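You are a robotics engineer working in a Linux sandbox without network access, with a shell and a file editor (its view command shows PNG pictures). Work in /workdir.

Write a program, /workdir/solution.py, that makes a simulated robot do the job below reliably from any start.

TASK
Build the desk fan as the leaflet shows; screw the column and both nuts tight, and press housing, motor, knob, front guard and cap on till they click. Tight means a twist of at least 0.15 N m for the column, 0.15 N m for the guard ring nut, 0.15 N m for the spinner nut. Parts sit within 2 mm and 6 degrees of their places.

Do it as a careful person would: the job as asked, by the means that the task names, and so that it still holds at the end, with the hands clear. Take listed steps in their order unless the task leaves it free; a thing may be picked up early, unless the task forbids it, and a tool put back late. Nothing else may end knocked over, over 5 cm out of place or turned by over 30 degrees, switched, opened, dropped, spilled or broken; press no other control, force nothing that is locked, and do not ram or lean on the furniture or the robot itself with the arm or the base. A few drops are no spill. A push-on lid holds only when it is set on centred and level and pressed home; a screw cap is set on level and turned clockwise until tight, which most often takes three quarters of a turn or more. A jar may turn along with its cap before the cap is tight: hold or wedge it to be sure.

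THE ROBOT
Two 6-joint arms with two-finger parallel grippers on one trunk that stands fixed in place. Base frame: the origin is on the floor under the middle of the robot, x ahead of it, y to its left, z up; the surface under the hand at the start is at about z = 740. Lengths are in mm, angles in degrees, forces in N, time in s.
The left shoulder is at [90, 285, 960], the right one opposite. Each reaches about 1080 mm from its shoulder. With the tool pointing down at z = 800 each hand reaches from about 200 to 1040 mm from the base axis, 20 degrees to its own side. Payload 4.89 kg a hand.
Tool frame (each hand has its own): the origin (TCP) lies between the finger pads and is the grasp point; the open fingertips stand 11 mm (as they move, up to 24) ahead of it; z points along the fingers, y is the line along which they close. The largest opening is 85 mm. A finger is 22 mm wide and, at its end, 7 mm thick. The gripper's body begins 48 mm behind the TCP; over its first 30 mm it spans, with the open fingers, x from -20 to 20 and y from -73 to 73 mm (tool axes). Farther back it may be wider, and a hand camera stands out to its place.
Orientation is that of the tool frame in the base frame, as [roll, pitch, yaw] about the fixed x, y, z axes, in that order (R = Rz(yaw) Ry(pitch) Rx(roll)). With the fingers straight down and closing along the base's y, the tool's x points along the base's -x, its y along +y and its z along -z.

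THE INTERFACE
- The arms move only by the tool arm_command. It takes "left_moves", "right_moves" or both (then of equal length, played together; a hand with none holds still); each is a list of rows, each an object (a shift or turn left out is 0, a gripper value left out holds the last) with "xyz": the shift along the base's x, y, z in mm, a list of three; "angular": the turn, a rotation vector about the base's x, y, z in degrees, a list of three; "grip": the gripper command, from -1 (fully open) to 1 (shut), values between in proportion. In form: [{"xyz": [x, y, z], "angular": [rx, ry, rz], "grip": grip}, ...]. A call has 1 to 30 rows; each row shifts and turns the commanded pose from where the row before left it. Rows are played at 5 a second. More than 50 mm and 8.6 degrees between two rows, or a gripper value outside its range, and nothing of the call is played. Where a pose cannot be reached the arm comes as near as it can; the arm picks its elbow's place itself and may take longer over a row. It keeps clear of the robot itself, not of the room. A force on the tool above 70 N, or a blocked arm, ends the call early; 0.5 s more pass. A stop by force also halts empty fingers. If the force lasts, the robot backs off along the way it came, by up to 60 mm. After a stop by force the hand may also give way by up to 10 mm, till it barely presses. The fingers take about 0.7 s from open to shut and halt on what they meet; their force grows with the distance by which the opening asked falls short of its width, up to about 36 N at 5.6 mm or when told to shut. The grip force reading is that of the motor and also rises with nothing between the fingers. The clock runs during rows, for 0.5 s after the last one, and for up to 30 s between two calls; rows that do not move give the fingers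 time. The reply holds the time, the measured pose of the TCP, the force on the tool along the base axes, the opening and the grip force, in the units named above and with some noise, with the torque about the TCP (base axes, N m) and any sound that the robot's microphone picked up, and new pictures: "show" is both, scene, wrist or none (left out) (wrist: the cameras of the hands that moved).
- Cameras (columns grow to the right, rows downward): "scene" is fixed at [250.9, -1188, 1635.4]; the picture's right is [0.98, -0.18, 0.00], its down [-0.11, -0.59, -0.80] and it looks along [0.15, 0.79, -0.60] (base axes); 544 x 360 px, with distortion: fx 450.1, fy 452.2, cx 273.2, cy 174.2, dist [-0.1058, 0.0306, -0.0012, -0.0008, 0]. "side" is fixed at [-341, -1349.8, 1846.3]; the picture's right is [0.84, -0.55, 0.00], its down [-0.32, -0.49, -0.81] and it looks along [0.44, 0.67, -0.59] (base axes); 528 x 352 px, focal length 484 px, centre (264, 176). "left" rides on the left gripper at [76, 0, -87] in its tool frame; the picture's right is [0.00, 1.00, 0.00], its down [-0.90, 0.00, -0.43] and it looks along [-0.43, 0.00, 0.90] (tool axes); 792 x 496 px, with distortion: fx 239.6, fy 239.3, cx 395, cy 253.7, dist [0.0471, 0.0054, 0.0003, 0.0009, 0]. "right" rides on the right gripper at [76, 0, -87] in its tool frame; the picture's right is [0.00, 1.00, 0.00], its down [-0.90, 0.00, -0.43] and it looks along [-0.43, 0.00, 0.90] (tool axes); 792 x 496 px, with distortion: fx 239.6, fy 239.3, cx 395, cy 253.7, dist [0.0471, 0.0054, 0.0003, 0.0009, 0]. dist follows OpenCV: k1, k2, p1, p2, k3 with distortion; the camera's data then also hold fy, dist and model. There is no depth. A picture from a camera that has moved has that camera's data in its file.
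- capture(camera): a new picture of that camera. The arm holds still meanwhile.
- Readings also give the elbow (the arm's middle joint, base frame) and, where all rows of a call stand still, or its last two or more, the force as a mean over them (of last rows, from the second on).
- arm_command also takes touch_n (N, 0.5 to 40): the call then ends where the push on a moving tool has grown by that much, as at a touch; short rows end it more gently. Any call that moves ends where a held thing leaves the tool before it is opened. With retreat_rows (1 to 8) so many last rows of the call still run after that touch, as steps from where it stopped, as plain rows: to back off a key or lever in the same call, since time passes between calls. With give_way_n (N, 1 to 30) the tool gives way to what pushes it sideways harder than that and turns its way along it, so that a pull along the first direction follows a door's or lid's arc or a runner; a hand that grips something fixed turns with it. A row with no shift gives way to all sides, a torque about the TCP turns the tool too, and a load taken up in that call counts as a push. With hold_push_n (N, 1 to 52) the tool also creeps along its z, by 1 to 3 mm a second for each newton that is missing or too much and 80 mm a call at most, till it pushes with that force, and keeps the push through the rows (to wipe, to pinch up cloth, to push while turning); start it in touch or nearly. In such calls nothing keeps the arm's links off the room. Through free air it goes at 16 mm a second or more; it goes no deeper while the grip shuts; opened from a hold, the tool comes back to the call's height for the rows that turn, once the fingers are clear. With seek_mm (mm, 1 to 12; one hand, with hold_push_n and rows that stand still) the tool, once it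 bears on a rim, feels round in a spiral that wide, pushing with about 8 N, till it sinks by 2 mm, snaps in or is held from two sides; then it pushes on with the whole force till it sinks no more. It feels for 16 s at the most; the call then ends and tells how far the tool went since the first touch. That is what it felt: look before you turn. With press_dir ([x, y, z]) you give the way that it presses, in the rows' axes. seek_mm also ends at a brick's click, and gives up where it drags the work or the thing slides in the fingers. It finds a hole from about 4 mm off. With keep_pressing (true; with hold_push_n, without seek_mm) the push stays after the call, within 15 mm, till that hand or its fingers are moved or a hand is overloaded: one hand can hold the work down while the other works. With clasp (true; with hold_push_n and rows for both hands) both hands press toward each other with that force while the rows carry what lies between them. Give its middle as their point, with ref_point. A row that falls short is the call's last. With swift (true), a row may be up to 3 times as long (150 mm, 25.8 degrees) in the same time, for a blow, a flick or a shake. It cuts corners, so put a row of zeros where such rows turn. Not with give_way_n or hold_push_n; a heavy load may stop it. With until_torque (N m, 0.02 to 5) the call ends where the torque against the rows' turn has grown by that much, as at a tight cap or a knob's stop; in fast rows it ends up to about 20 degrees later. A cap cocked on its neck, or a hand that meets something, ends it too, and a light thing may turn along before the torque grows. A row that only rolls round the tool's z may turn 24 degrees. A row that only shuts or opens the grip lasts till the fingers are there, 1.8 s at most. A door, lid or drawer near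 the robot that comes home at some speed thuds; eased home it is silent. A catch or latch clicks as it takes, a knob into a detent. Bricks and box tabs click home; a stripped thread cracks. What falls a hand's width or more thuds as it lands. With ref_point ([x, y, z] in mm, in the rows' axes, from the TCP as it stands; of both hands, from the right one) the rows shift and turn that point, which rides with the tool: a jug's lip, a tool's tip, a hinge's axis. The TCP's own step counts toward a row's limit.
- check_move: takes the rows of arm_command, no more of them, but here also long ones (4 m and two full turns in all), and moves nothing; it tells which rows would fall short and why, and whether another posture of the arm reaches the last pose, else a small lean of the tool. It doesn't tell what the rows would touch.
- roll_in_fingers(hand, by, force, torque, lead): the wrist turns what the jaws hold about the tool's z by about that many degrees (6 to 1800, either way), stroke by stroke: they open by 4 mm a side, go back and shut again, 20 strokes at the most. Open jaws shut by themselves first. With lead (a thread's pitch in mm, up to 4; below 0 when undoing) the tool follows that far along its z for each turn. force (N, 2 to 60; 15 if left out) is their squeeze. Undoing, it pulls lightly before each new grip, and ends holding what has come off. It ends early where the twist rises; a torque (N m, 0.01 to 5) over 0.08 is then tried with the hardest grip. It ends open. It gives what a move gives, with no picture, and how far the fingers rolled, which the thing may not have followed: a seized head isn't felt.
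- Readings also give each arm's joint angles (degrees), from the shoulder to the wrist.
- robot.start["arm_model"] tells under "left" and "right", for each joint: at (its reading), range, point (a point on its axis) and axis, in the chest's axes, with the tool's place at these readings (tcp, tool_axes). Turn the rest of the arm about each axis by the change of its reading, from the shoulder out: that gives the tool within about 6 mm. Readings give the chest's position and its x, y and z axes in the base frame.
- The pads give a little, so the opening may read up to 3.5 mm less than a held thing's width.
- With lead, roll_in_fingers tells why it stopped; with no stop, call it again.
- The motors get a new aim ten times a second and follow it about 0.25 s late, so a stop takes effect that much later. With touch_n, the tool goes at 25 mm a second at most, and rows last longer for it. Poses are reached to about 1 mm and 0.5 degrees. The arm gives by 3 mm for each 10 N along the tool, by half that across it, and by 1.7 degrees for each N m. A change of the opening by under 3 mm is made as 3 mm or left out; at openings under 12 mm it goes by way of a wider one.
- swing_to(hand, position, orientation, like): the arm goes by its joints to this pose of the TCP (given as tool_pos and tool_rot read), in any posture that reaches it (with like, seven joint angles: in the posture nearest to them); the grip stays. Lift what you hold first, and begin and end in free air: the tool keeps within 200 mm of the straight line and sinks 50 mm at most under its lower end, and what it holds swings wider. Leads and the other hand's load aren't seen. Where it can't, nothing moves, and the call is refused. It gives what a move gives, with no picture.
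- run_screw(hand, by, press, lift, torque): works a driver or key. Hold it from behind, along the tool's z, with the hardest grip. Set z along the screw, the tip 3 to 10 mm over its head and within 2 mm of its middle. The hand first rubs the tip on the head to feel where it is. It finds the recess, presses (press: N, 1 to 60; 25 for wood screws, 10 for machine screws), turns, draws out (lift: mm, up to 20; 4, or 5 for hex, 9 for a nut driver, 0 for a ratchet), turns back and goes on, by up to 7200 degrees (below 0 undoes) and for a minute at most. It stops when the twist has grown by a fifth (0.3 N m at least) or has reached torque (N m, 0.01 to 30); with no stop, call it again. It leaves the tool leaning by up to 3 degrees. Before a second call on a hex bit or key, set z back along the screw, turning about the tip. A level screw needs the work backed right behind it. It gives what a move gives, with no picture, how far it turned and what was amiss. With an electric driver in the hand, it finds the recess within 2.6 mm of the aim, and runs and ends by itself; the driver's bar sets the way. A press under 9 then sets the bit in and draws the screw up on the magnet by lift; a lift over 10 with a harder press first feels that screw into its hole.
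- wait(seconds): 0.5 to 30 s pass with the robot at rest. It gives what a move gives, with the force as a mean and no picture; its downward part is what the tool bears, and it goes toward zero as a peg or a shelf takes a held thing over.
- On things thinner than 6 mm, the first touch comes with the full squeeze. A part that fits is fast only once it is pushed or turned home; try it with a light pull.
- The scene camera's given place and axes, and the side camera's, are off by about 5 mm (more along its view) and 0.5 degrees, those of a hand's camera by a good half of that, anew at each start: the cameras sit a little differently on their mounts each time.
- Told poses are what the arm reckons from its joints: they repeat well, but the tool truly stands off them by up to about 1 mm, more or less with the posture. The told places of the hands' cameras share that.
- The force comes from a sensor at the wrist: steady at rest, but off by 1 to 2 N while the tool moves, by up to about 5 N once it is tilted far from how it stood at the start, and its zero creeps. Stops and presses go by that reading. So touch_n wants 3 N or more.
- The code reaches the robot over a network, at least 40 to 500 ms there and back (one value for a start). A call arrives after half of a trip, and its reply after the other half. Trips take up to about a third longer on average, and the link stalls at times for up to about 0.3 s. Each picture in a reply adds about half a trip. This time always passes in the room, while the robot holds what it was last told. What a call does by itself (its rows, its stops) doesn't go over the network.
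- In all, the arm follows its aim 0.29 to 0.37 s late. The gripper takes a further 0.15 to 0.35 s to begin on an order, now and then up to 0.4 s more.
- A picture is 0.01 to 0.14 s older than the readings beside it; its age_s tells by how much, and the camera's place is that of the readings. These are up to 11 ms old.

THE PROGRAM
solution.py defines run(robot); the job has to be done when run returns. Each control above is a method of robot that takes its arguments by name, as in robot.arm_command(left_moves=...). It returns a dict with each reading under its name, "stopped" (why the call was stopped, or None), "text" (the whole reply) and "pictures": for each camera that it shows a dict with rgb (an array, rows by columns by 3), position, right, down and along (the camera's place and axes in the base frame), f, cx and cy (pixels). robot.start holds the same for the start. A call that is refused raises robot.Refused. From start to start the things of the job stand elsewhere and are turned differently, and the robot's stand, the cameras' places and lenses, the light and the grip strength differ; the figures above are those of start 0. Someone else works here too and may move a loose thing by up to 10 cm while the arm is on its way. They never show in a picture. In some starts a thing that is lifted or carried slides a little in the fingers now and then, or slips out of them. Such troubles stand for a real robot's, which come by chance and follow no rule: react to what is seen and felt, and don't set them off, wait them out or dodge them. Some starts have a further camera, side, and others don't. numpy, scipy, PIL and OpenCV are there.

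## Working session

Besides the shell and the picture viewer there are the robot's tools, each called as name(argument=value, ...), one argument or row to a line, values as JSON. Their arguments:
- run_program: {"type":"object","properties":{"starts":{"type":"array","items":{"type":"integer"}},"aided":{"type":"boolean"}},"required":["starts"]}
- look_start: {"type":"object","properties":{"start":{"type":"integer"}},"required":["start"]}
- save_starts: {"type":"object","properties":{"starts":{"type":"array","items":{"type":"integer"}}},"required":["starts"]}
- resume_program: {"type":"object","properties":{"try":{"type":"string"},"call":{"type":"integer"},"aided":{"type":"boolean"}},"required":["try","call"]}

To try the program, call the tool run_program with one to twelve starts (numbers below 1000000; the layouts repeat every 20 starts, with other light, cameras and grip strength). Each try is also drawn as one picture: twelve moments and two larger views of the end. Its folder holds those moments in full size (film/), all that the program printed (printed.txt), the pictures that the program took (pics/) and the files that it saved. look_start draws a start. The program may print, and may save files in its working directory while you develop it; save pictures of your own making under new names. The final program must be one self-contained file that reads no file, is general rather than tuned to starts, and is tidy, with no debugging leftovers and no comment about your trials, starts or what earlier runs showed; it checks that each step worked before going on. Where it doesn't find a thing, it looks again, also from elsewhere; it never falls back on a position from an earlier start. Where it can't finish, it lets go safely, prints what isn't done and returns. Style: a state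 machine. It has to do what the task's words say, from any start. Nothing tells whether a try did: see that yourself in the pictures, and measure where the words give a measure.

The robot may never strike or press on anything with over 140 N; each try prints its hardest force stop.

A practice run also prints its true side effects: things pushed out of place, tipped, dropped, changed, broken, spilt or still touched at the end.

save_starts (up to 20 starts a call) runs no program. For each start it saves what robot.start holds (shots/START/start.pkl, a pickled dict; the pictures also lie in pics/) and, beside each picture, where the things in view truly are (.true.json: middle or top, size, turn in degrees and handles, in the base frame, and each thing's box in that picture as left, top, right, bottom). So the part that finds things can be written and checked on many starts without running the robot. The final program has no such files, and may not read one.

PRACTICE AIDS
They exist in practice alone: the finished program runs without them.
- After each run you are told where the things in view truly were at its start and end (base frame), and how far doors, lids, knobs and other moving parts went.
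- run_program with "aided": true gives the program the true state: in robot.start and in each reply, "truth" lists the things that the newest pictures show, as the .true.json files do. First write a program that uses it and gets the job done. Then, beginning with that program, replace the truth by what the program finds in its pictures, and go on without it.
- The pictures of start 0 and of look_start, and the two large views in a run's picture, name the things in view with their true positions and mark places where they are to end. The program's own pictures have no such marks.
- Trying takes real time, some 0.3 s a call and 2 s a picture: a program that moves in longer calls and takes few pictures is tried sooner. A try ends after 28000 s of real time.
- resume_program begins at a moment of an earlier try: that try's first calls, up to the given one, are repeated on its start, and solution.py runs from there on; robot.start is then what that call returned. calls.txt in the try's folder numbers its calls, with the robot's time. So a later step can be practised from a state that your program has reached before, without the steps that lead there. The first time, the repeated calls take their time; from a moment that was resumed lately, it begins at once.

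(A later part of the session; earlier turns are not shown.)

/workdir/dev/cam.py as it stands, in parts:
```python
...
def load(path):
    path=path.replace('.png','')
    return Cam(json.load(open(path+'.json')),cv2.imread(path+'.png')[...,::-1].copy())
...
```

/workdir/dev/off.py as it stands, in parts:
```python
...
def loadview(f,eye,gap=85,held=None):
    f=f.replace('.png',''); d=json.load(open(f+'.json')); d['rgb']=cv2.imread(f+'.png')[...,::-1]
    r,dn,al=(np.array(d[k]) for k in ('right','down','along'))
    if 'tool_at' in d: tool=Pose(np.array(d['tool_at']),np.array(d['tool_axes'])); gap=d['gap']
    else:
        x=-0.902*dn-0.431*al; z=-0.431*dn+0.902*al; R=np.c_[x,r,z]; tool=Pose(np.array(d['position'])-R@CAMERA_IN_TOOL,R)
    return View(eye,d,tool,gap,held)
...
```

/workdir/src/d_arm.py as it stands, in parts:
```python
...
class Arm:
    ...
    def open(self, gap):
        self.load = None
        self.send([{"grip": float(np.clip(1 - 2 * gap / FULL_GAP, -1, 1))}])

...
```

View /workdir/runs/058_start215/pics/000_scene.png

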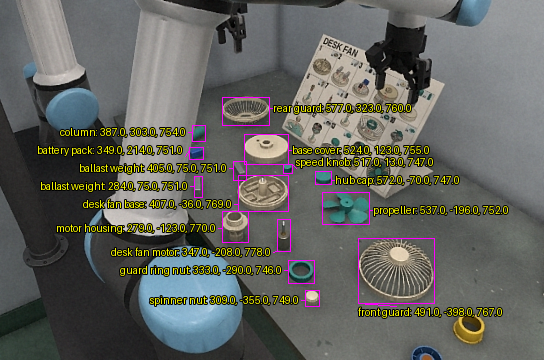

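View /workdir/runs/058_start215/pics/000_side.png

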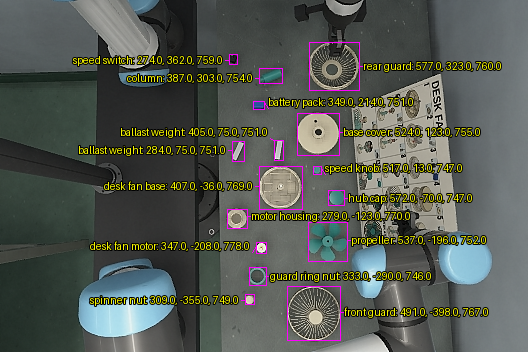

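```bash
cd /workdir && sed -n 1480,1860p solution.py
```

```text
        """For each set of balls its least distance from the table, the room and the things."""
        points, radii = balls[..., :3], balls[..., 3]
        least = points[..., 2] - TABLE if table else np.full(radii.shape, 100.0)
        if self.room:
            least = np.minimum(least, self.room.distance(points) - 8)
        for thing in self.things(without):
            near = np.linalg.norm(points - thing.centre, axis=-1) < radii + thing.kind.girth + 30
            if near.any():
                least[near] = np.minimum(least[near], thing.distance(points[near]))
        return (least - radii).min(-1)

    def hand_clearance(self, tools, gap, load=None, without=()):
        return self.clearance(hand_at(row_of(tools), gap, load), without).min()

    def links_are_clear(self, arm, postures, margin):
        return self.clearance(np.vstack([arm.link_balls(joints)[0] for joints in postures])) > margin

    def arms_are_apart(self, arm, postures, parked=False):
        """Whether the arm keeps clear of the other one where that is now, or else where it parks."""
        other = next(other for other in self.arms if other is not arm)
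        theirs = other.all_balls(other.parked if parked else other.joints)
        mine = np.vstack([arm.all_balls(joints) for joints in postures])
        gaps = np.linalg.norm(mine[:, None, :3] - theirs[:, :3], axis=-1) - mine[:, 3:] - theirs[:, 3]
        return gaps.min() > (25 if parked else 10)

    def can_reach(self, arm, tools):
        postures = arm.postures(tools)
        return bool(postures) and self.links_are_clear(arm, postures, 6) and self.arms_are_apart(arm, postures, True)

    # -- ways

    def way_out(self, tool, gap, load=None, without=()):
        """The tool's pose, or one straight back from it or from the fan, above which all is free; or None."""
        if self.fan is None:
            return tool
        least = min(self.hand_clearance([tool], gap, load, without) - 1, 2)
        away = unit((tool.at - self.fan.middle) * (1, 1, 0)) + 0.15 * UP
        for distance, way in product((0, 30, 60, 100, 150), (-tool.axes[:, 2], away)):
            out = tool.shifted(distance * way)
            tools = [tool.shifted(part * way) for part in range(0, distance, 10)]
            tools += [out.raised(rise) for rise in range(0, 260, 12)]
            if self.hand_clearance(tools, gap, load, without) > least:
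                return out
        return None

    def crossings(self, arm, start, end):
        """Ways from above one pose to above another, the best first.

        A load goes as low as is free and, where it can, between the things; an empty hand goes over them all.
        """
        first, last = (arm.solve(pose, spare=-1) for pose in (start, end))
        if first is None or last is None:
            return
        shares = np.linspace(0, 1, 61)
        axes = np.array([arm.chain(first + share * (last - first))[2].axes for share in shares])
        axes[[0, -1]] = start.axes, end.axes
        balls = hand_at(Pose(np.zeros((len(shares), 3)), axes), arm.gap, arm.load)
        under = -(balls[..., 2] - balls[..., 3]).min(-1)
        span = (end.at - start.at) * (1, 1, 0)
        side = np.cross(UP, unit(span + (1e-3, 0, 0)))
        bends = [(0.5, 0), *product((0.1, 0.3, 0.5, 0.7, 0.9), (-200, -150, -110, -70, -35, 35, 70, 110, 150, 200))]
        paths, spans = [], []
        for along, aside in bends:
            corners = np.array([start.at, start.at + along * (end.at - start.at) + aside * side, end.at])
            stations = np.r_[0, np.cumsum(np.linalg.norm(np.diff(corners[:, :2], axis=0), axis=1) + 1e-3)]
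            paths.append(np.transpose([np.interp(shares * stations[-1], stations, values) for values in corners.T]))
            spans.append(stations[-1])
        paths, spans = np.array(paths), np.array(spans)
        heights = np.maximum(TABLE + under + (12 if arm.load else 85),
                             Relief(self.room, self.things()).headroom(paths[..., :2], balls, 12))
        heights[:, [0, -1]] = np.maximum(heights[:, [0, -1]], (start.at[2], end.at[2]) if arm.load else 0)
        heights = np.minimum(np.maximum.accumulate(heights, 1), np.maximum.accumulate(heights[:, ::-1], 1)[:, ::-1])
        costs = spans + heights.max(1)
        if arm.load:
            fall = np.minimum(heights - under - TABLE, 90) + 200 * ~self.room.holds(paths, 25)
            costs += spans * fall.mean(1) / 15
        order, pace = np.argsort(costs), 30 if arm.load else 42
        swing = max(np.abs(last - first)[5], length(rotation_vector(end.axes @ start.axes.T)))
        for rise, step, k in [*product((0, 50, 110, 180), (pace, 12), order[:3]),
                              *product((0, 110, 220), (12,), order[3::2])]:
            stops = np.linspace(0, len(shares) - 1, int(max(spans[k] / step, swing / 8)) + 2)
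            stops = np.unique(stops.round().astype(int))
            level = np.maximum(heights[k], min(heights[k, 0], heights[k, -1]) + rise)
            level = maximum_filter1d(level, 2 * np.diff(stops).max() + 1)
            if not arm.load and step == pace:
                level = np.maximum(level, paths[k, :, 2])
            yield [Pose(np.r_[paths[k, stop, :2], level[stop]], axes[stop]) for stop in stops]

    def route(self, arm, goal, into=()):
        """Poses that lead to the goal, or None; the last two come down on it, and may lead in between things."""
        start = self.way_out(arm.pose, arm.gap, arm.load) or arm.pose
        end = self.way_out(goal, arm.gap, arm.load, into) or goal

        def is_free(poses):
            postures = arm.postures(poses[1:], arm.joints, 0.2)
            return (postures and abs(postures[0][5] - arm.joints[5]) < 180 and self.links_are_clear(arm, postures, -4)
                    and self.hand_clearance(poses[1:-2], arm.gap, arm.load) > -4 and self.arms_are_apart(arm, postures))

        routes = filter(is_free, ([start, *crossing, end, goal] for crossing in self.crossings(arm, start, end)))
        return next(filter(arm.can_follow, chain(islice(routes, 3), islice(routes, 0, None, 5))), None)

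    def free_turn(self, arm, way):
        """How far the wrist can turn about the upright tool: anticlockwise for way 1, else clockwise."""
        step = 10 * way * np.sign(arm.chain(arm.joints)[1][5] @ UP)
        for count in range(1, 36):
            if (abs(arm.joints[5] + count * step) > arm.range[5, 1] - 8
                    or self.hand_clearance([arm.pose.spun(10 * way * count)], arm.gap + 10, None, [self.fan]) < 5):
                break
        return 10 * (count - 1)

    def outlooks(self, arm, spot, yaw, distance, slant=0.0, spread=180):
        """Poses from which the arm's camera sees the spot.

        At best the tool points down at this yaw, and the camera looks so far aslant toward the fingers.
        """
        sight = turn([0, -slant, 0]) @ UP
        yaws = yaw + np.array(sorted(range(-spread, spread + 1, 20), key=abs))
        for tilt, more in ((0, 0), (0, 35), (0, 80), (20, 20), (40, 30), (0, 150), (40, 110)):
            for angle, sign in product(yaws, (1, -1) if tilt else (1,)):
                axes = fingers_down(spot, angle, sign * tilt).axes
                pose = Pose(spot - axes @ (CAMERA_IN_TOOL + (distance + more) * sight), axes)
                if (axes[2] @ sight < -0.6 and self.hand_clearance([pose], arm.gap, arm.load) > 14
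                        and self.can_reach(arm, [pose, pose.raised(20)]) and self.way_out(pose, arm.gap, arm.load)):
                    yield pose

    # -- grasps

    def openings(self, thing, on_part, width):
        """For poses of the tool on a thing: the opening to go there with, and a cost (endless where none is free)."""
        picks = thing.pose @ on_part
        gaps, costs = np.zeros(len(picks.at)), np.full(len(picks.at), np.inf)
        shut = hand_at(picks, width)
        open_yet = (self.clearance(shut, [thing], False) > 1) & ((shut[..., 2] - shut[..., 3]).min(-1) > TABLE + 1.4)
        for extra in (16, 9):
            gap, chosen = min(width + extra, FULL_GAP), np.flatnonzero(open_yet)
            balls = np.concatenate([hand_at(backed_off(picks[chosen], back), gap) for back in (0, 12, 25, 45)], 1)
            free = self.clearance(balls, [thing], False)
            good = (free > 2) & ((thing.distance(balls[..., :3]) - balls[..., 3]).min(-1) > 1)
            gaps[chosen[good]], open_yet[chosen[good]] = gap, False
            costs[chosen[good]] = 2 * (16 - extra) + 3 * np.maximum(10 - free[good], 0)
        return gaps, costs

    def fitting_grasps(self, thing):
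        on_part, width = fitting_grips(thing.kind), thing.kind.grip.width
        gaps, costs = self.openings(thing, on_part, width)
        return [Grasp(costs[k], Load(thing.kind, on_part[k].inverse(), width), gaps[k], thing.pose @ on_part[k])
                for k in np.flatnonzero(gaps)]

    def tidying_grasps(self, thing):
        """Grasps on a thing that lies anyhow, by which it can be set down as nearly upright as may be."""
        kind, up, found = thing.kind, thing.pose.axes[2], []
        for width, way, contact in pinches(kind, up):
            if abs(way @ up) > 0.5:
                continue
            stances = stances_after(kind, way)
            for lean, facing in product((0, -14, 14, -27, 27, -38, 38, -45, 45, -52, 52), (1, -1)):
                approach = turn(lean * way) @ unit(way * (way @ up) - up)
                on_part, bite = pinching(width, facing * way, contact, approach)
                shut = hand_at(on_part, width)
                bite[(kind.distance(shut[..., :3]) - shut[..., 3]).min(-1) < -1.2] = 0
                ends = {}
                for number, (then_up, most) in enumerate(stances):
                    height = (shut[..., :3] @ then_up - shut[..., 3]).min(-1) - (kind.hull @ then_up).min()
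                    tilt = angle_between(-approach, then_up)
                    if tilt < most:
                        cost = 200 * (1 - then_up[2]) + tilt ** 2 / 100
                        ends[number] = np.where((height > 1.4) & (bite > 3), cost, np.inf)
                if not ends:
                    continue
                gaps, costs = self.openings(thing, on_part, width)
                pads = on_part.at + (tip_ahead(width) - 7) * approach
                costs += (angle_between(-approach, up) ** 2 / 100 + 60 * abs(way @ up) + 6 * np.maximum(8 - bite, 0)
                          + 0.5 * np.linalg.norm(pads - contact.mean(0), axis=1))
                for number, then in ends.items():
                    k = np.argmin(costs + then)
                    if np.isfinite(costs[k] + then[k]):
                        found.append(Grasp(costs[k] + then[k], Load(kind, on_part[k].inverse(), width), gaps[k],
                                           thing.pose @ on_part[k], stances[number][0]))
        return found

    def reachable(self, grasps, thing, arms):
        """The grasps that one of the arms can make, each with its arm, the best first."""
        def cost(option):
            arm, grasp = option
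            swing, *likeness = (length(rotation_vector(grasp.pick.axes @ pose.axes.T))
                                for pose in [arm.pose, *self.shunned])
            return grasp.cost + swing / 30 + 40 * arms.index(arm) + sum(3 * max(40 - angle, 0) for angle in likeness)

        arms = [arm for arm in arms if length((thing.middle - arm.points[0])[:2]) < 1150]
        for arm, grasp in sorted(product(arms, grasps), key=cost):
            out = self.way_out(grasp.pick, grasp.load.width, grasp.load, [thing])
            if out and self.can_reach(arm, [backed_off(grasp.pick, 45), grasp.pick, out.raised(60)]):
                yield arm, grasp

    def seat_for(self, arm, load, step, near):
        """The tool's pose that puts the load into its seat, turned as little as need be from near."""
        seat = self.fan.pose @ step.seat(step.home)
        puts = [seat.spun(spin) @ load.held.inverse() for spin in range(0, 360, 360 if step.kind.period else 15)]
        wrist = arm.solve(near)

        def cost(put):
            cramped = max(3 - self.hand_clearance([put], load.width + 6), 0)
            joints = arm.solve(put)
            return np.inf if joints is None else 400 * round(cramped) + (0 if wrist is None else abs(joints - wrist)[5])

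        for put in sorted(puts, key=cost):
            tools = [put.raised(8), put.raised(step.entry - step.home + 30)]
            if self.hand_clearance(tools, load.width + 10, None, [self.fan]) > 4 and self.can_reach(arm, tools):
                return put
        return None

    def spot_for(self, arm, load, up, near, without=()):
        """The load, this way up, on a free and handy place of the table near a pose of the tool; or None."""
        rest, fan = load.kind.resting(up), self.fan_for(load.kind)
        spots = np.array(list(product(np.arange(40, 460, 20) + self.room.front, range(-480, 481, 20), [TABLE + 10])))
        free = np.min([self.room.distance(spots) - 50, spots[:, 0] - self.room.front - 10,
                       np.linalg.norm((spots - fan.middle)[:, :2], axis=1) - fan.kind.reach - 0.3 * fan.kind.height]
                      + [np.linalg.norm(spots[:, None, :2] - thing.hull()[:, :2], axis=-1).min(1)
                         for thing in self.things(without)], axis=0)
        free -= np.linalg.norm(rest.place(load.kind.hull)[:, :2], axis=1).max()
        reach = np.linalg.norm((spots - arm.points[0])[:, :2], axis=1)
        cost = np.linalg.norm(spots - near.at, axis=1) - 8 * np.minimum(free, 45)
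        usable = np.flatnonzero((free > 14) & (reach > 380) & (reach < 760))
        handy = (k for k in usable[np.argsort(cost[usable])]
                 if self.can_reach(arm, [fingers_down(spots[k] + (0, y, 20), 0) for y in (-30, 30)]))
        wrist = arm.solve(near, spare=-1)
        for k in islice(handy, 0, 45, 3):
            options = []
            for yaw in range(0, 360, 20):
                pose = upright(*spots[k, :2], TABLE, yaw) @ rest
                put = pose @ load.held.inverse()
                tools = [put.raised(8), backed_off(put, 50), put.raised(50)]
                top = np.degrees(np.arctan2(*pose.axes[1::-1, 2]))
                righting = (fingers_down(put.at, top + flip, tilt) for flip, tilt in ((0, 45), (180, -45)))
                can_right = (self.can_reach(arm, [tool, backed_off(tool, 50)]) for tool in righting)
                if (self.hand_clearance(tools, load.width + 14, None, without) > 6 and self.can_reach(arm, tools)
                        and (abs(up[2]) > 0.5 or any(can_right))):
                    options.append((0 if wrist is None else np.abs(arm.solve(tools[0]) - wrist).max(), yaw, pose))
            if options:
                return Thing(load.kind, min(options)[2])
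        return None

    def fitting_plans(self, thing, step, arms):
        """Ways to get the standing part into the fan."""
        for arm, grasp in self.reachable(self.fitting_grasps(thing), thing, arms):
            put = self.seat_for(arm, grasp.load, step, grasp.pick)
            if put:
                yield Plan(arm, thing, grasp.load, grasp.gap, grasp.pick, put)

    def in_the_way(self, thing, step):
        """A loose part beside the fan but for which the standing part could be fitted, or None."""
        seat, trial = self.fan.pose.place(step.seat(step.home).at), copy(self)
        near = [other for other in self.loose if other is not thing and other.distance(seat) < 90]
        for other in near and [None, *sorted(near, key=lambda other: other.distance(seat))]:
            trial.loose = [kept for kept in trial.loose if kept is not other]
            if any(trial.fitting_plans(thing, step, self.arms)):
                return other
        return None

    def soon_overhung(self, step):
        """A standing part of a later step that can be moved now, but not be fitted from beside the grown fan."""
        trial = copy(self)
        for other in self.loose:
            turn_of = KINDS.index(other.kind)
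            if other.stands and other.kind is not step.kind and length(other.middle - self.fan.middle) < 170:
                trial.fan = self.fan_for(other.kind)
                trial.loose = [kept for kept in self.loose if KINDS.index(kept.kind) >= turn_of]
                if (not any(trial.fitting_plans(other, STEPS[turn_of], self.arms))
                        and any(self.plans(other, step, self.arms))):
                    return other
        return None

    def plans(self, thing, step, arms):
        """Ways to get the part into the fan, or else to a better place or stance."""
        if thing.stands and thing.kind is step.kind:
            yield from self.fitting_plans(thing, step, arms)
        for arm, grasp in islice(self.reachable(self.tidying_grasps(thing), thing, arms), 8):
            aside = self.spot_for(arm, grasp.load, grasp.up, grasp.pick, [thing])
            if aside:
                yield Plan(arm, thing, grasp.load, grasp.gap, grasp.pick, aside.pose @ grasp.load.held.inverse(), aside)

    def drags(self, thing, arms):
        """Ways to draw a part toward free table with shut fingertips on its top: the arm, its pose, its shift."""
        hull = np.c_[thing.hull(), np.zeros(len(thing.kind.hull))]
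        shifts = [shift for shift in (40 * turn_z(angle)[0] for angle in range(0, 360, 20))
                  if self.room.holds(thing.middle + shift, 20)]
        shifts.sort(key=lambda shift: -sum(min(self.clearance(hull + (*share * shift, 0), [thing], False), 25)
                                           for share in (0.3, 0.6, 1)))
        top = np.r_[thing.middle[:2], hull[:, 2].max()]
        for tilt, shift, arm, yaw in product((0, 25, -25, 45, -45), shifts[:4], arms, range(0, 360, 30)):
            tool = fingers_down(top, yaw, tilt) @ upright(11 * np.sign(tilt), 0, -tip_ahead(0))
            tools = [tool.raised(20), tool, tool.shifted(shift), tool.shifted(shift).raised(20)]
            if (self.hand_clearance(tools, 0, None, [thing]) > 2 and self.can_reach(arm, tools)
                    and self.way_out(tools[0], 0)):
                yield arm, tool, shift

    def plans_in_seat(self, thing, seat, arms):
        """Ways to take hold of a part that sits in its seat but is not home."""
        for arm, grasp in self.reachable(self.fitting_grasps(thing), thing, arms):
            put = seat @ grasp.load.held.inverse()
            yield Plan(arm, thing, grasp.load, grasp.gap, grasp.pick, put, in_seat=True)


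# ---------------------------------------------------------------- the job

class Job:
    """The state machine. Each state is a method that returns the next one.

    After set_up, each step of the leaflet goes
        choose, prepare, inspect, pick, carry, insert, (press | screw, tighten), release, verify, advance.
    A part that lies over, out of reach or in the way first goes through move_aside or drag, and study.
    A setback in any state leads to recover, then to study or search; too many in one step lead to finish.
    """

    SETBACKS_A_STEP = 9
    SURVEY = [(440, 340), (580, 340), (720, 340), (720, 110), (580, 110), (440, 110)]
    SURVEY_HEIGHT = 1040.0
    TWIST = 3.0                     # how far the cover may be turned against the base

    def __init__(self, robot):
        self.robot = robot
        self.arms = [Arm(robot, side) for side in SIDES]
        self.bench = Bench(self.arms)
        self.calibrated = False
        self.fan_seen_by = None     # the arm that has measured the fan's place
        self.fan_is_lost = self.stock_is_stale = False
        self.chosen = None          # the part that is to be taken next
        self.gripped = None         # the view of the part when the fingers had closed on it
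        self.begin_step(0)

    def begin_step(self, done):
        self.done = done            # steps of the leaflet
        self.setbacks = self.moves_aside = 0
        self.bench.shunned = []
        self.fixed = False          # whether the part has clicked or is tight
        self.phantoms = []          # things taken for the part that were not there to grasp
        self.look_for([])

    def look_for(self, leads, other=None):
        """Begins a hunt at these places for the step's part, or for one of another kind."""
        self.leads, self.other, self.searched, self.likeliest, self.plan = leads, other, False, None, None
        return self.study

    @property
    def step(self):
        return STEPS[self.done]

    @property
    def seat(self):
        return self.bench.fan.pose @ self.step.seat(self.step.home)

    @property
    def sought(self):
        return self.other or self.step.kind

    def run(self):
        state = self.set_up
        while state:
            try:
                state = state()
            except (Setback, self.robot.Refused) as setback:
                print(f"{state.__name__}: {setback}")
                self.setbacks += 1
                self.stock_is_stale |= self.setbacks % 2 == 0
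                state = self.recover if self.setbacks <= self.SETBACKS_A_STEP else self.finish

    # -- helpers

    def arms_for(self, place):
        return sorted(self.arms, key=lambda arm: abs(arm.points[0][1] - place[1]))

    def travel(self, arm, goals, into=()):
        """Goes to the first goal that has a free way; feelingly where that leads down in between things."""
        route = next(filter(None, (self.bench.route(arm, goal, into) for goal in islice(goals, 0, 24, 2))), None)
        if route:
            goal, feelingly = route[-1], bool(into) and length(route[-3].at - route[-1].at) > 8
            arm.follow(route[:-2] if feelingly else route)
            if feelingly and arm.feel(route[-2:], 5, 5):
                raise Setback("something is in the way")
        if not route or length(goal.at - arm.pose.at) > 25:
            self.back_out(arm)
```

```bash
cd /workdir && grep -n "class Room" -A150 solution.py | head -220
```

```text
694:class Room:
695-    """The table's front edge, the walls beside and behind it, and the leaflet's easel."""
696-    front: float
697-    left: float
698-    easel: Pose             # middle of its foot; x points under it, y along the foot
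699-    easel_half: float
700-    strangers: list         # things that are not of this job
701-
702-    DEPTH = 660.0
703-    WIDTH = 1230.0          # another job's things lie beyond
704-
705-    @classmethod
706-    def seen_in(cls, views):
707-        chart = Map(views, (130, -700), (1150, 850), 2.5)
708-        tones, known = chart.layer(TABLE, "tones"), chart.layer(TABLE, "known")
709-        xs, ys = chart.grid[0, :, 0], chart.grid[:, 0, 1]
710-
711-        def step(profile):
712-            return np.convolve(profile, [1, 1, 1, 1, 0, -1, -1, -1, -1], "same") / 4
713-
714-        band = np.abs(ys) < 380
715-        greenness = np.median((2 * tones[..., 1] - tones[..., 0] - tones[..., 2])[band], axis=0)
716-        covered = cv2.erode(known[band].all(0).astype(np.uint8), np.ones(9, np.uint8)).ravel() > 0
717-        fall = -step(greenness) * covered * (xs < 650)
718-        front = xs[np.argmax(fall)] if fall.max() > 0.1 else xs[covered][0]
719-
720-        band = (xs > front + 40) & (xs < front + 350)
721-        blueness = np.median((2 * tones[..., 2] - tones[..., 0])[:, band], axis=1)
722-        covered = cv2.erode((known[:, band].mean(1) > 0.6).astype(np.uint8), np.ones(9, np.uint8)).ravel() > 0
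723-        left = ys[np.argmax(step(blueness) * covered * (ys > 520))]
724-
725-        light = cv2.GaussianBlur(tones.mean(-1), (0, 0), 0.7)
726-        rise = np.zeros_like(light)
727-        rise[:, 2:-2] = (light[:, 4:] - light[:, :-4]) * known[:, 4:] * known[:, :-4]
728-        feet = np.nonzero((xs > front + 330) & (xs < front + 520))[0]
729-        rows, best = np.arange(len(ys)), None
730-        for slant in np.arange(-12, 12.1, 0.5):
731-            lean = np.round(-np.tan(np.radians(slant)) * ys / chart.cell).astype(int)
732-            along = rise[rows[:, None], np.clip(feet + lean[:, None], 0, len(xs) - 1)]
733-            scores = np.percentile(along[(ys > -130) & (ys < 170)], 30, axis=0)
734-            if best is None or scores.max() > best[0]:
735-                best = scores.max(), slant, xs[feet[np.argmax(scores)]], along[:, np.argmax(scores)]
736-        score, slant, foot, along = best
737-        width = int(420 / chart.cell)
738-        middle = ys[np.argmax(np.convolve(np.minimum(along, score), np.ones(width), "same"))]
739-        easel = upright(foot - np.tan(np.radians(slant)) * middle, middle, TABLE, slant)
740-
741-        yellow = chart.layer(TABLE + 28, "yellow") > 0.5
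742-        _, _, stats, middles = cv2.connectedComponentsWithStats(yellow.astype(np.uint8))
743-        spots = chart.grid[0, 0] + chart.cell * middles[1:][stats[1:, cv2.CC_STAT_AREA] > 8]
744-        room = cls(front, left, easel, 220.0, [])
745-        room.strangers = [Thing(STRANGER, upright(*spot, TABLE)) for spot in spots if room.holds(spot)]
746-        return room
747-
748-    def chart(self, views):
749-        low, high = (self.front - 90, self.left - self.WIDTH - 40), (self.front + self.DEPTH, self.left + 30)
750-        return Map(views, low, high, 2.0)
751-
752-    def easel_distance(self, points):
753-        x, y, z = np.moveaxis(self.easel.local(points), -1, 0)
754-        return np.max([0.5 * z - 0.866 * x, np.abs(y) - self.easel_half, z - 268], axis=0)
755-
756-    def distance(self, points):
757-        """Distance from the walls and the easel."""
758-        walls = np.minimum(self.left - points[..., 1], self.front + self.DEPTH - points[..., 0])
759-        return np.minimum(walls, self.easel_distance(points))
760-
761-    def holds(self, points, margin=0.0):
762-        """Whether points lie on the open table top."""
763-        flat = np.concatenate([points[..., :2], np.full(points.shape[:-1] + (1,), TABLE)], -1)
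764-        return ((self.distance(flat) > margin) & (flat[..., 0] > self.front + margin)
765-                & (flat[..., 1] > self.left - self.WIDTH + margin))
766-
767-
768-class Relief:
769-    """The height of whatever stands on the table, cell by cell."""
770-
771-    CELL = 3.0
772-    CORNER = np.array([100.0, -950.0])
773-    SHAPE = (580, 390)
774-
775-    def __init__(self, room, things):
776-        self.heights = np.full(self.SHAPE, TABLE, np.float32)
777-        shapes = [(thing.pose.place(block.points()), block, thing.tilt)
778-                  for thing in things for block in thing.kind.blocks]
779-        if room:
780-            corners = [list(product((foot, 200), (-room.easel_half, room.easel_half), [min(1.73 * foot + 9, 268)]))
781-                       for foot in range(0, 160, 5)]
782-            shapes += [(room.easel.place(points), None, 0) for points in corners]
783-        for points, block, tilt in sorted(shapes, key=lambda shape: shape[0][:, 2].max()):
784-            cells, top = self.cells(points), float(points[:, 2].max())
785-            if block and block.inner and tilt < 10:
786-                radius, width = (block.radius + block.inner) / 2 / self.CELL, (block.radius - block.inner) / self.CELL
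787-                middle = cells.mean(0).round().astype(int).tolist()
788-                cv2.circle(self.heights, middle, round(radius), top, max(round(width), 1))
789-            else:
790-                cv2.fillConvexPoly(self.heights, cv2.convexHull(cells), top)
791-
792-    def cells(self, points):
793-        cells = np.rint((points[..., :2] - self.CORNER) / self.CELL)
794-        return np.clip(cells, 0, np.array(self.SHAPE[::-1]) - 1).astype(np.int32)
795-
796-    def under(self, points, within=0.0):
797-        """The greatest height within a distance of each point."""
798-        size = 2 * round(within / self.CELL) + 1
799-        cells, disc = self.cells(points), cv2.getStructuringElement(cv2.MORPH_ELLIPSE, (size, size))
800-        return cv2.dilate(self.heights, disc)[cells[..., 1], cells[..., 0]]
801-
802-    def headroom(self, paths, balls, margin):
803-        """For each point of each path the least height at which the balls round that point pass over all."""
804-        sizes = 8 * np.ceil(balls[0, :, 3] / 8)
805-        return np.max([(self.under(paths[:, :, None] + balls[:, sizes == size, :2], size + margin)
806-                        - balls[:, sizes == size, 2] + balls[0, sizes == size, 3]).max(-1)
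807-                       for size in np.unique(sizes)], axis=0) + margin
808-
809-
810-def find_parts(chart, room, kinds, others=(), near=None):
811-    """The places of these parts that together fit the chart best; None for a part not found."""
812-    allowed = room.holds(chart.grid, 5.0) & chart.layer(TABLE, "known")
813-    if near is not None:
814-        allowed &= np.linalg.norm(chart.grid - near[:2], axis=-1) < 110
815-    options = {}
816-    for kind in set(kinds):
817-        things = [thing for stance in kind.stances for thing in chart.candidates(kind, stance, allowed)]
818-        options[kind] = sorted((thing for thing in things if not any(map(thing.overlaps, [*others, *room.strangers]))),
819-                               key=lambda thing: -thing.score)
820-
821-    def worth(thing):
822-        return thing.score if thing else 0.0
823-
824-    best = [-np.inf, None]
825-
826-    def choose(chosen, total):
827-        rest = kinds[len(chosen):]
828-        if total + sum(worth(next(iter(options[kind]), None)) for kind in rest) <= best[0]:
829-            return
830-        if not rest:
831-            best[:] = total, chosen
832-            return
833-        for thing in [*options[rest[0]], None]:
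834-            if thing is None or not any(thing.overlaps(other) for other in chosen if other):
835-                choose(chosen + [thing], total + worth(thing))
836-
837-    choose([], 0.0)
838-    return best[1]
839-
840-
841-@dataclass
842-class Fit:
843-    pose: Pose
844-    support: float          # the share of the outline in sight that lies on an edge
```

```bash
cd /workdir && python3 - <<'EOF'
import glob,json,cv2,numpy as np
fs=sorted(glob.glob('runs/057_start215/pics/*_right.json'))
ims=[]
for f in fs:
    j=json.load(open(f))
    print(f[-14:],np.round(j['position']),np.round(j['along'],2),np.round(j['right'],2))
    im=cv2.resize(cv2.imread(f[:-4]+'png'),None,fx=0.4,fy=0.4,interpolation=cv2.INTER_AREA)
    cv2.putText(im,f[-14:-11],(5,20),0,0.7,(0,255,255),2)
    ims.append(im)
while len(ims)%5: ims.append(ims[0]*0)
g=np.vstack([np.hstack(ims[i:i+5]) for i in range(0,len(ims),5)])
h=g.shape[0]//198
print(g.shape)
cv2.imwrite('/tmp/a.png',g[:198*6]); cv2.imwrite('/tmp/b.png',g[198*6:198*12])
EOF
```

```text
000_right.json [ 581. -187. 1096.] [ 0.43 -0.   -0.9 ] [ 0.  1. -0.]
025_right.json [ 364. -340. 1126.] [ 0.43 -0.   -0.9 ] [ 0.  1. -0.]
028_right.json [ 503. -339. 1125.] [ 0.43 -0.   -0.9 ] [ 0.  1. -0.]
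030_right.json [ 643. -339. 1126.] [ 0.43 -0.   -0.9 ] [ 0.  1. -0.]
033_right.json [ 643. -109. 1126.] [ 0.43 -0.   -0.9 ] [ 0.  1. -0.]
035_right.json [ 504. -109. 1126.] [ 0.43 -0.   -0.9 ] [ 0.  1. -0.]
038_right.json [ 364. -110. 1126.] [ 0.43 -0.   -0.9 ] [ 0.  1. -0.]
041_right.json [405. -38. 908.] [-0.09 -0.42 -0.9 ] [ 0.98 -0.2  -0.01]
043_right.json [405. -37. 988.] [ 0.31 -0.29 -0.9 ] [ 0.68  0.74 -0.  ]
046_right.json [405. -39. 909.] [ 0.41  0.14 -0.9 ] [-0.3   0.95  0.01]
049_right.json [404. -38. 988.] [ 0.09  0.42 -0.9 ] [-0.98  0.21 -0.  ]
052_right.json [406. -38. 908.] [-0.32  0.29 -0.9 ] [-0.67 -0.74 -0.  ]
056_right.json [406. -38. 988.] [-0.41 -0.13 -0.9 ] [ 0.3  -0.95  0.  ]
087_right.json [572. -69. 896.] [ 0.08 -0.42 -0.9 ] [ 0.98  0.18 -0.  ]
099_right.json [ 470. -175.  931.] [-0.19 -0.38 -0.9 ] [ 0.9  -0.44  0.  ]
102_right.json [ 362. -190.  931.] [ 0.3  -0.32 -0.9 ] [0.73 0.68 0.  ]
104_right.json [ 341. -296.  931.] [ 0.39  0.17 -0.9 ] [-0.4   0.92 -0.01]
106_right.json [ 434. -354.  930.] [-0.03  0.43 -0.9 ] [-1.   -0.06  0.  ]
109_right.json [ 518. -286.  931.] [-0.42  0.12 -0.9 ] [-0.28 -0.96  0.  ]
178_right.json [ 828. -597. 1064.] [ 0.14 -0.21 -0.97] [-0.83 -0.55 -0.  ]
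180_right.json [ 762. -727. 1011.] [ 0.36  0.23 -0.9 ] [-0.56  0.83 -0.01]
182_right.json [ 743. -621. 1010.] [ 0.42 -0.12 -0.9 ] [0.28 0.96 0.01]
184_right.json [ 755. -538.  911.] [ 0.49 -0.51 -0.7 ] [0.72 0.69 0.  ]
187_right.json [ 820. -676.  986.] [ 0.23  0.1  -0.97] [ 0.41 -0.91 -0.  ]
206_right.json [ 363. -339. 1126.] [ 0.43 -0.   -0.9 ] [0. 1. 0.]
208_right.json [ 504. -340. 1126.] [ 0.43  0.   -0.9 ] [-0.  1.  0.]
211_right.json [ 643. -339. 1126.] [ 0.43 -0.   -0.9 ] [ 0.  1. -0.]
213_right.json [ 644. -110. 1126.] [ 0.43  0.   -0.9 ] [-0.  1.  0.]
215_right.json [ 504. -109. 1126.] [ 0.43 -0.   -0.9 ] [ 0.01  1.   -0.  ]
217_right.json [ 363. -110. 1125.] [ 0.43  0.   -0.9 ] [-0.  1. -0.]
277_right.json [408. -35. 910.] [-0.02 -0.43 -0.9 ] [ 1.   -0.03 -0.  ]
280_right.json [274. 362. 905.] [ 0.4  -0.16 -0.9 ] [0.36 0.93 0.  ]
288_right.json [205. 390. 864.] [ 0.4  -0.15 -0.9 ] [ 0.35  0.94 -0.  ]
292_right.json [373.  40. 883.] [-0.01 -0.43 -0.9 ] [ 1.   -0.03 -0.  ]
301_right.json [407. -34. 909.] [-0.01 -0.43 -0.9 ] [ 1.   -0.03  0.  ]
490_right.json [408. -37. 982.] [ 0.43 -0.02 -0.9 ] [0.05 1.   0.  ]
493_right.json [ 279. -124.  944.] [ 0.43 -0.   -0.9 ] [ 0.01  1.   -0.  ]
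500_right.json [ 203. -122.  898.] [ 0.43 -0.   -0.9 ] [-0.  1. -0.]
503_right.json [ 331.  -31. 1012.] [ 0.43 -0.02 -0.9 ] [0.06 1.   0.  ]
510_right.json [ 332.  -31. 1005.] [ 0.43 -0.03 -0.9 ] [ 0.06  1.   -0.  ]
520_right.json [ 407.  -35. 1043.] [ 0.43 -0.03 -0.9 ] [ 0.06  1.   -0.  ]
523_right.json [ 347. -209.  920.] [ 0.43  0.   -0.9 ] [0.   1.   0.01]
528_right.json [ 270. -206.  880.] [ 0.42 -0.   -0.91] [ 0.  1. -0.]
531_right.json [ 333.  -53. 1043.] [ 0.42  0.1  -0.9 ] [-0.23  0.97  0.  ]
541_right.json [ 408.  -36. 1052.] [ 0.42  0.1  -0.9 ] [-0.23  0.97  0.  ]
571_right.json [ 407.  -36. 1062.] [ 0.38  0.2  -0.9 ] [-0.47  0.89  0.  ]
573_right.json [ 334. -290.  898.] [ 0.42  0.   -0.91] [-0.01  1.    0.  ]
580_right.json [ 257. -289.  851.] [ 0.43  0.   -0.9 ] [0. 1. 0.]
584_right.json [ 341.  -71. 1025.] [ 0.38  0.2  -0.9 ] [-0.47  0.88  0.  ]
627_right.json [ 408.  -36. 1061.] [-0.43 -0.05 -0.9 ] [ 0.13 -0.99 -0.  ]
631_right.json [ 537. -195.  908.] [-0.42  0.11 -0.9 ] [-0.26 -0.97  0.  ]
635_right.json [ 612. -214.  866.] [-0.41  0.11 -0.9 ] [-0.26 -0.97  0.  ]
637_right.json [ 482.  -16. 1079.] [-0.42 -0.1  -0.9 ] [ 0.23 -0.97  0.  ]
647_right.json [ 409.  -34. 1080.] [-0.42 -0.1  -0.9 ] [ 0.23 -0.97 -0.  ]
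729_right.json [ 407.  -36. 1094.] [ 0.31  0.3  -0.9 ] [-0.69  0.73  0.  ]
731_right.json [ 587. -424.  938.] [ 0.43  0.   -0.9 ] [-0.  1.  0.]
735_right.json [ 510. -425.  894.] [ 0.43  0.   -0.9 ] [-0.  1.  0.]
739_right.json [ 354.  -88. 1085.] [ 0.31  0.3  -0.9 ] [-0.69  0.72  0.  ]
753_right.json [ 408.  -35. 1116.] [ 0.31  0.29 -0.9 ] [-0.69  0.73 -0.  ]
756_right.json [ 426. -260.  896.] [ 0.3  0.3 -0.9] [-0.71  0.71  0.  ]
760_right.json [ 372. -314.  850.] [ 0.31  0.31 -0.9 ] [-0.71  0.71 -0.  ]
762_right.json [ 387. -107. 1089.] [ 0.12  0.41 -0.9 ] [-0.96  0.28  0.  ]
774_right.json [ 409.  -34. 1119.] [ 0.12  0.41 -0.9 ] [-0.96  0.28  0.  ]
(2574, 1585, 3)
```

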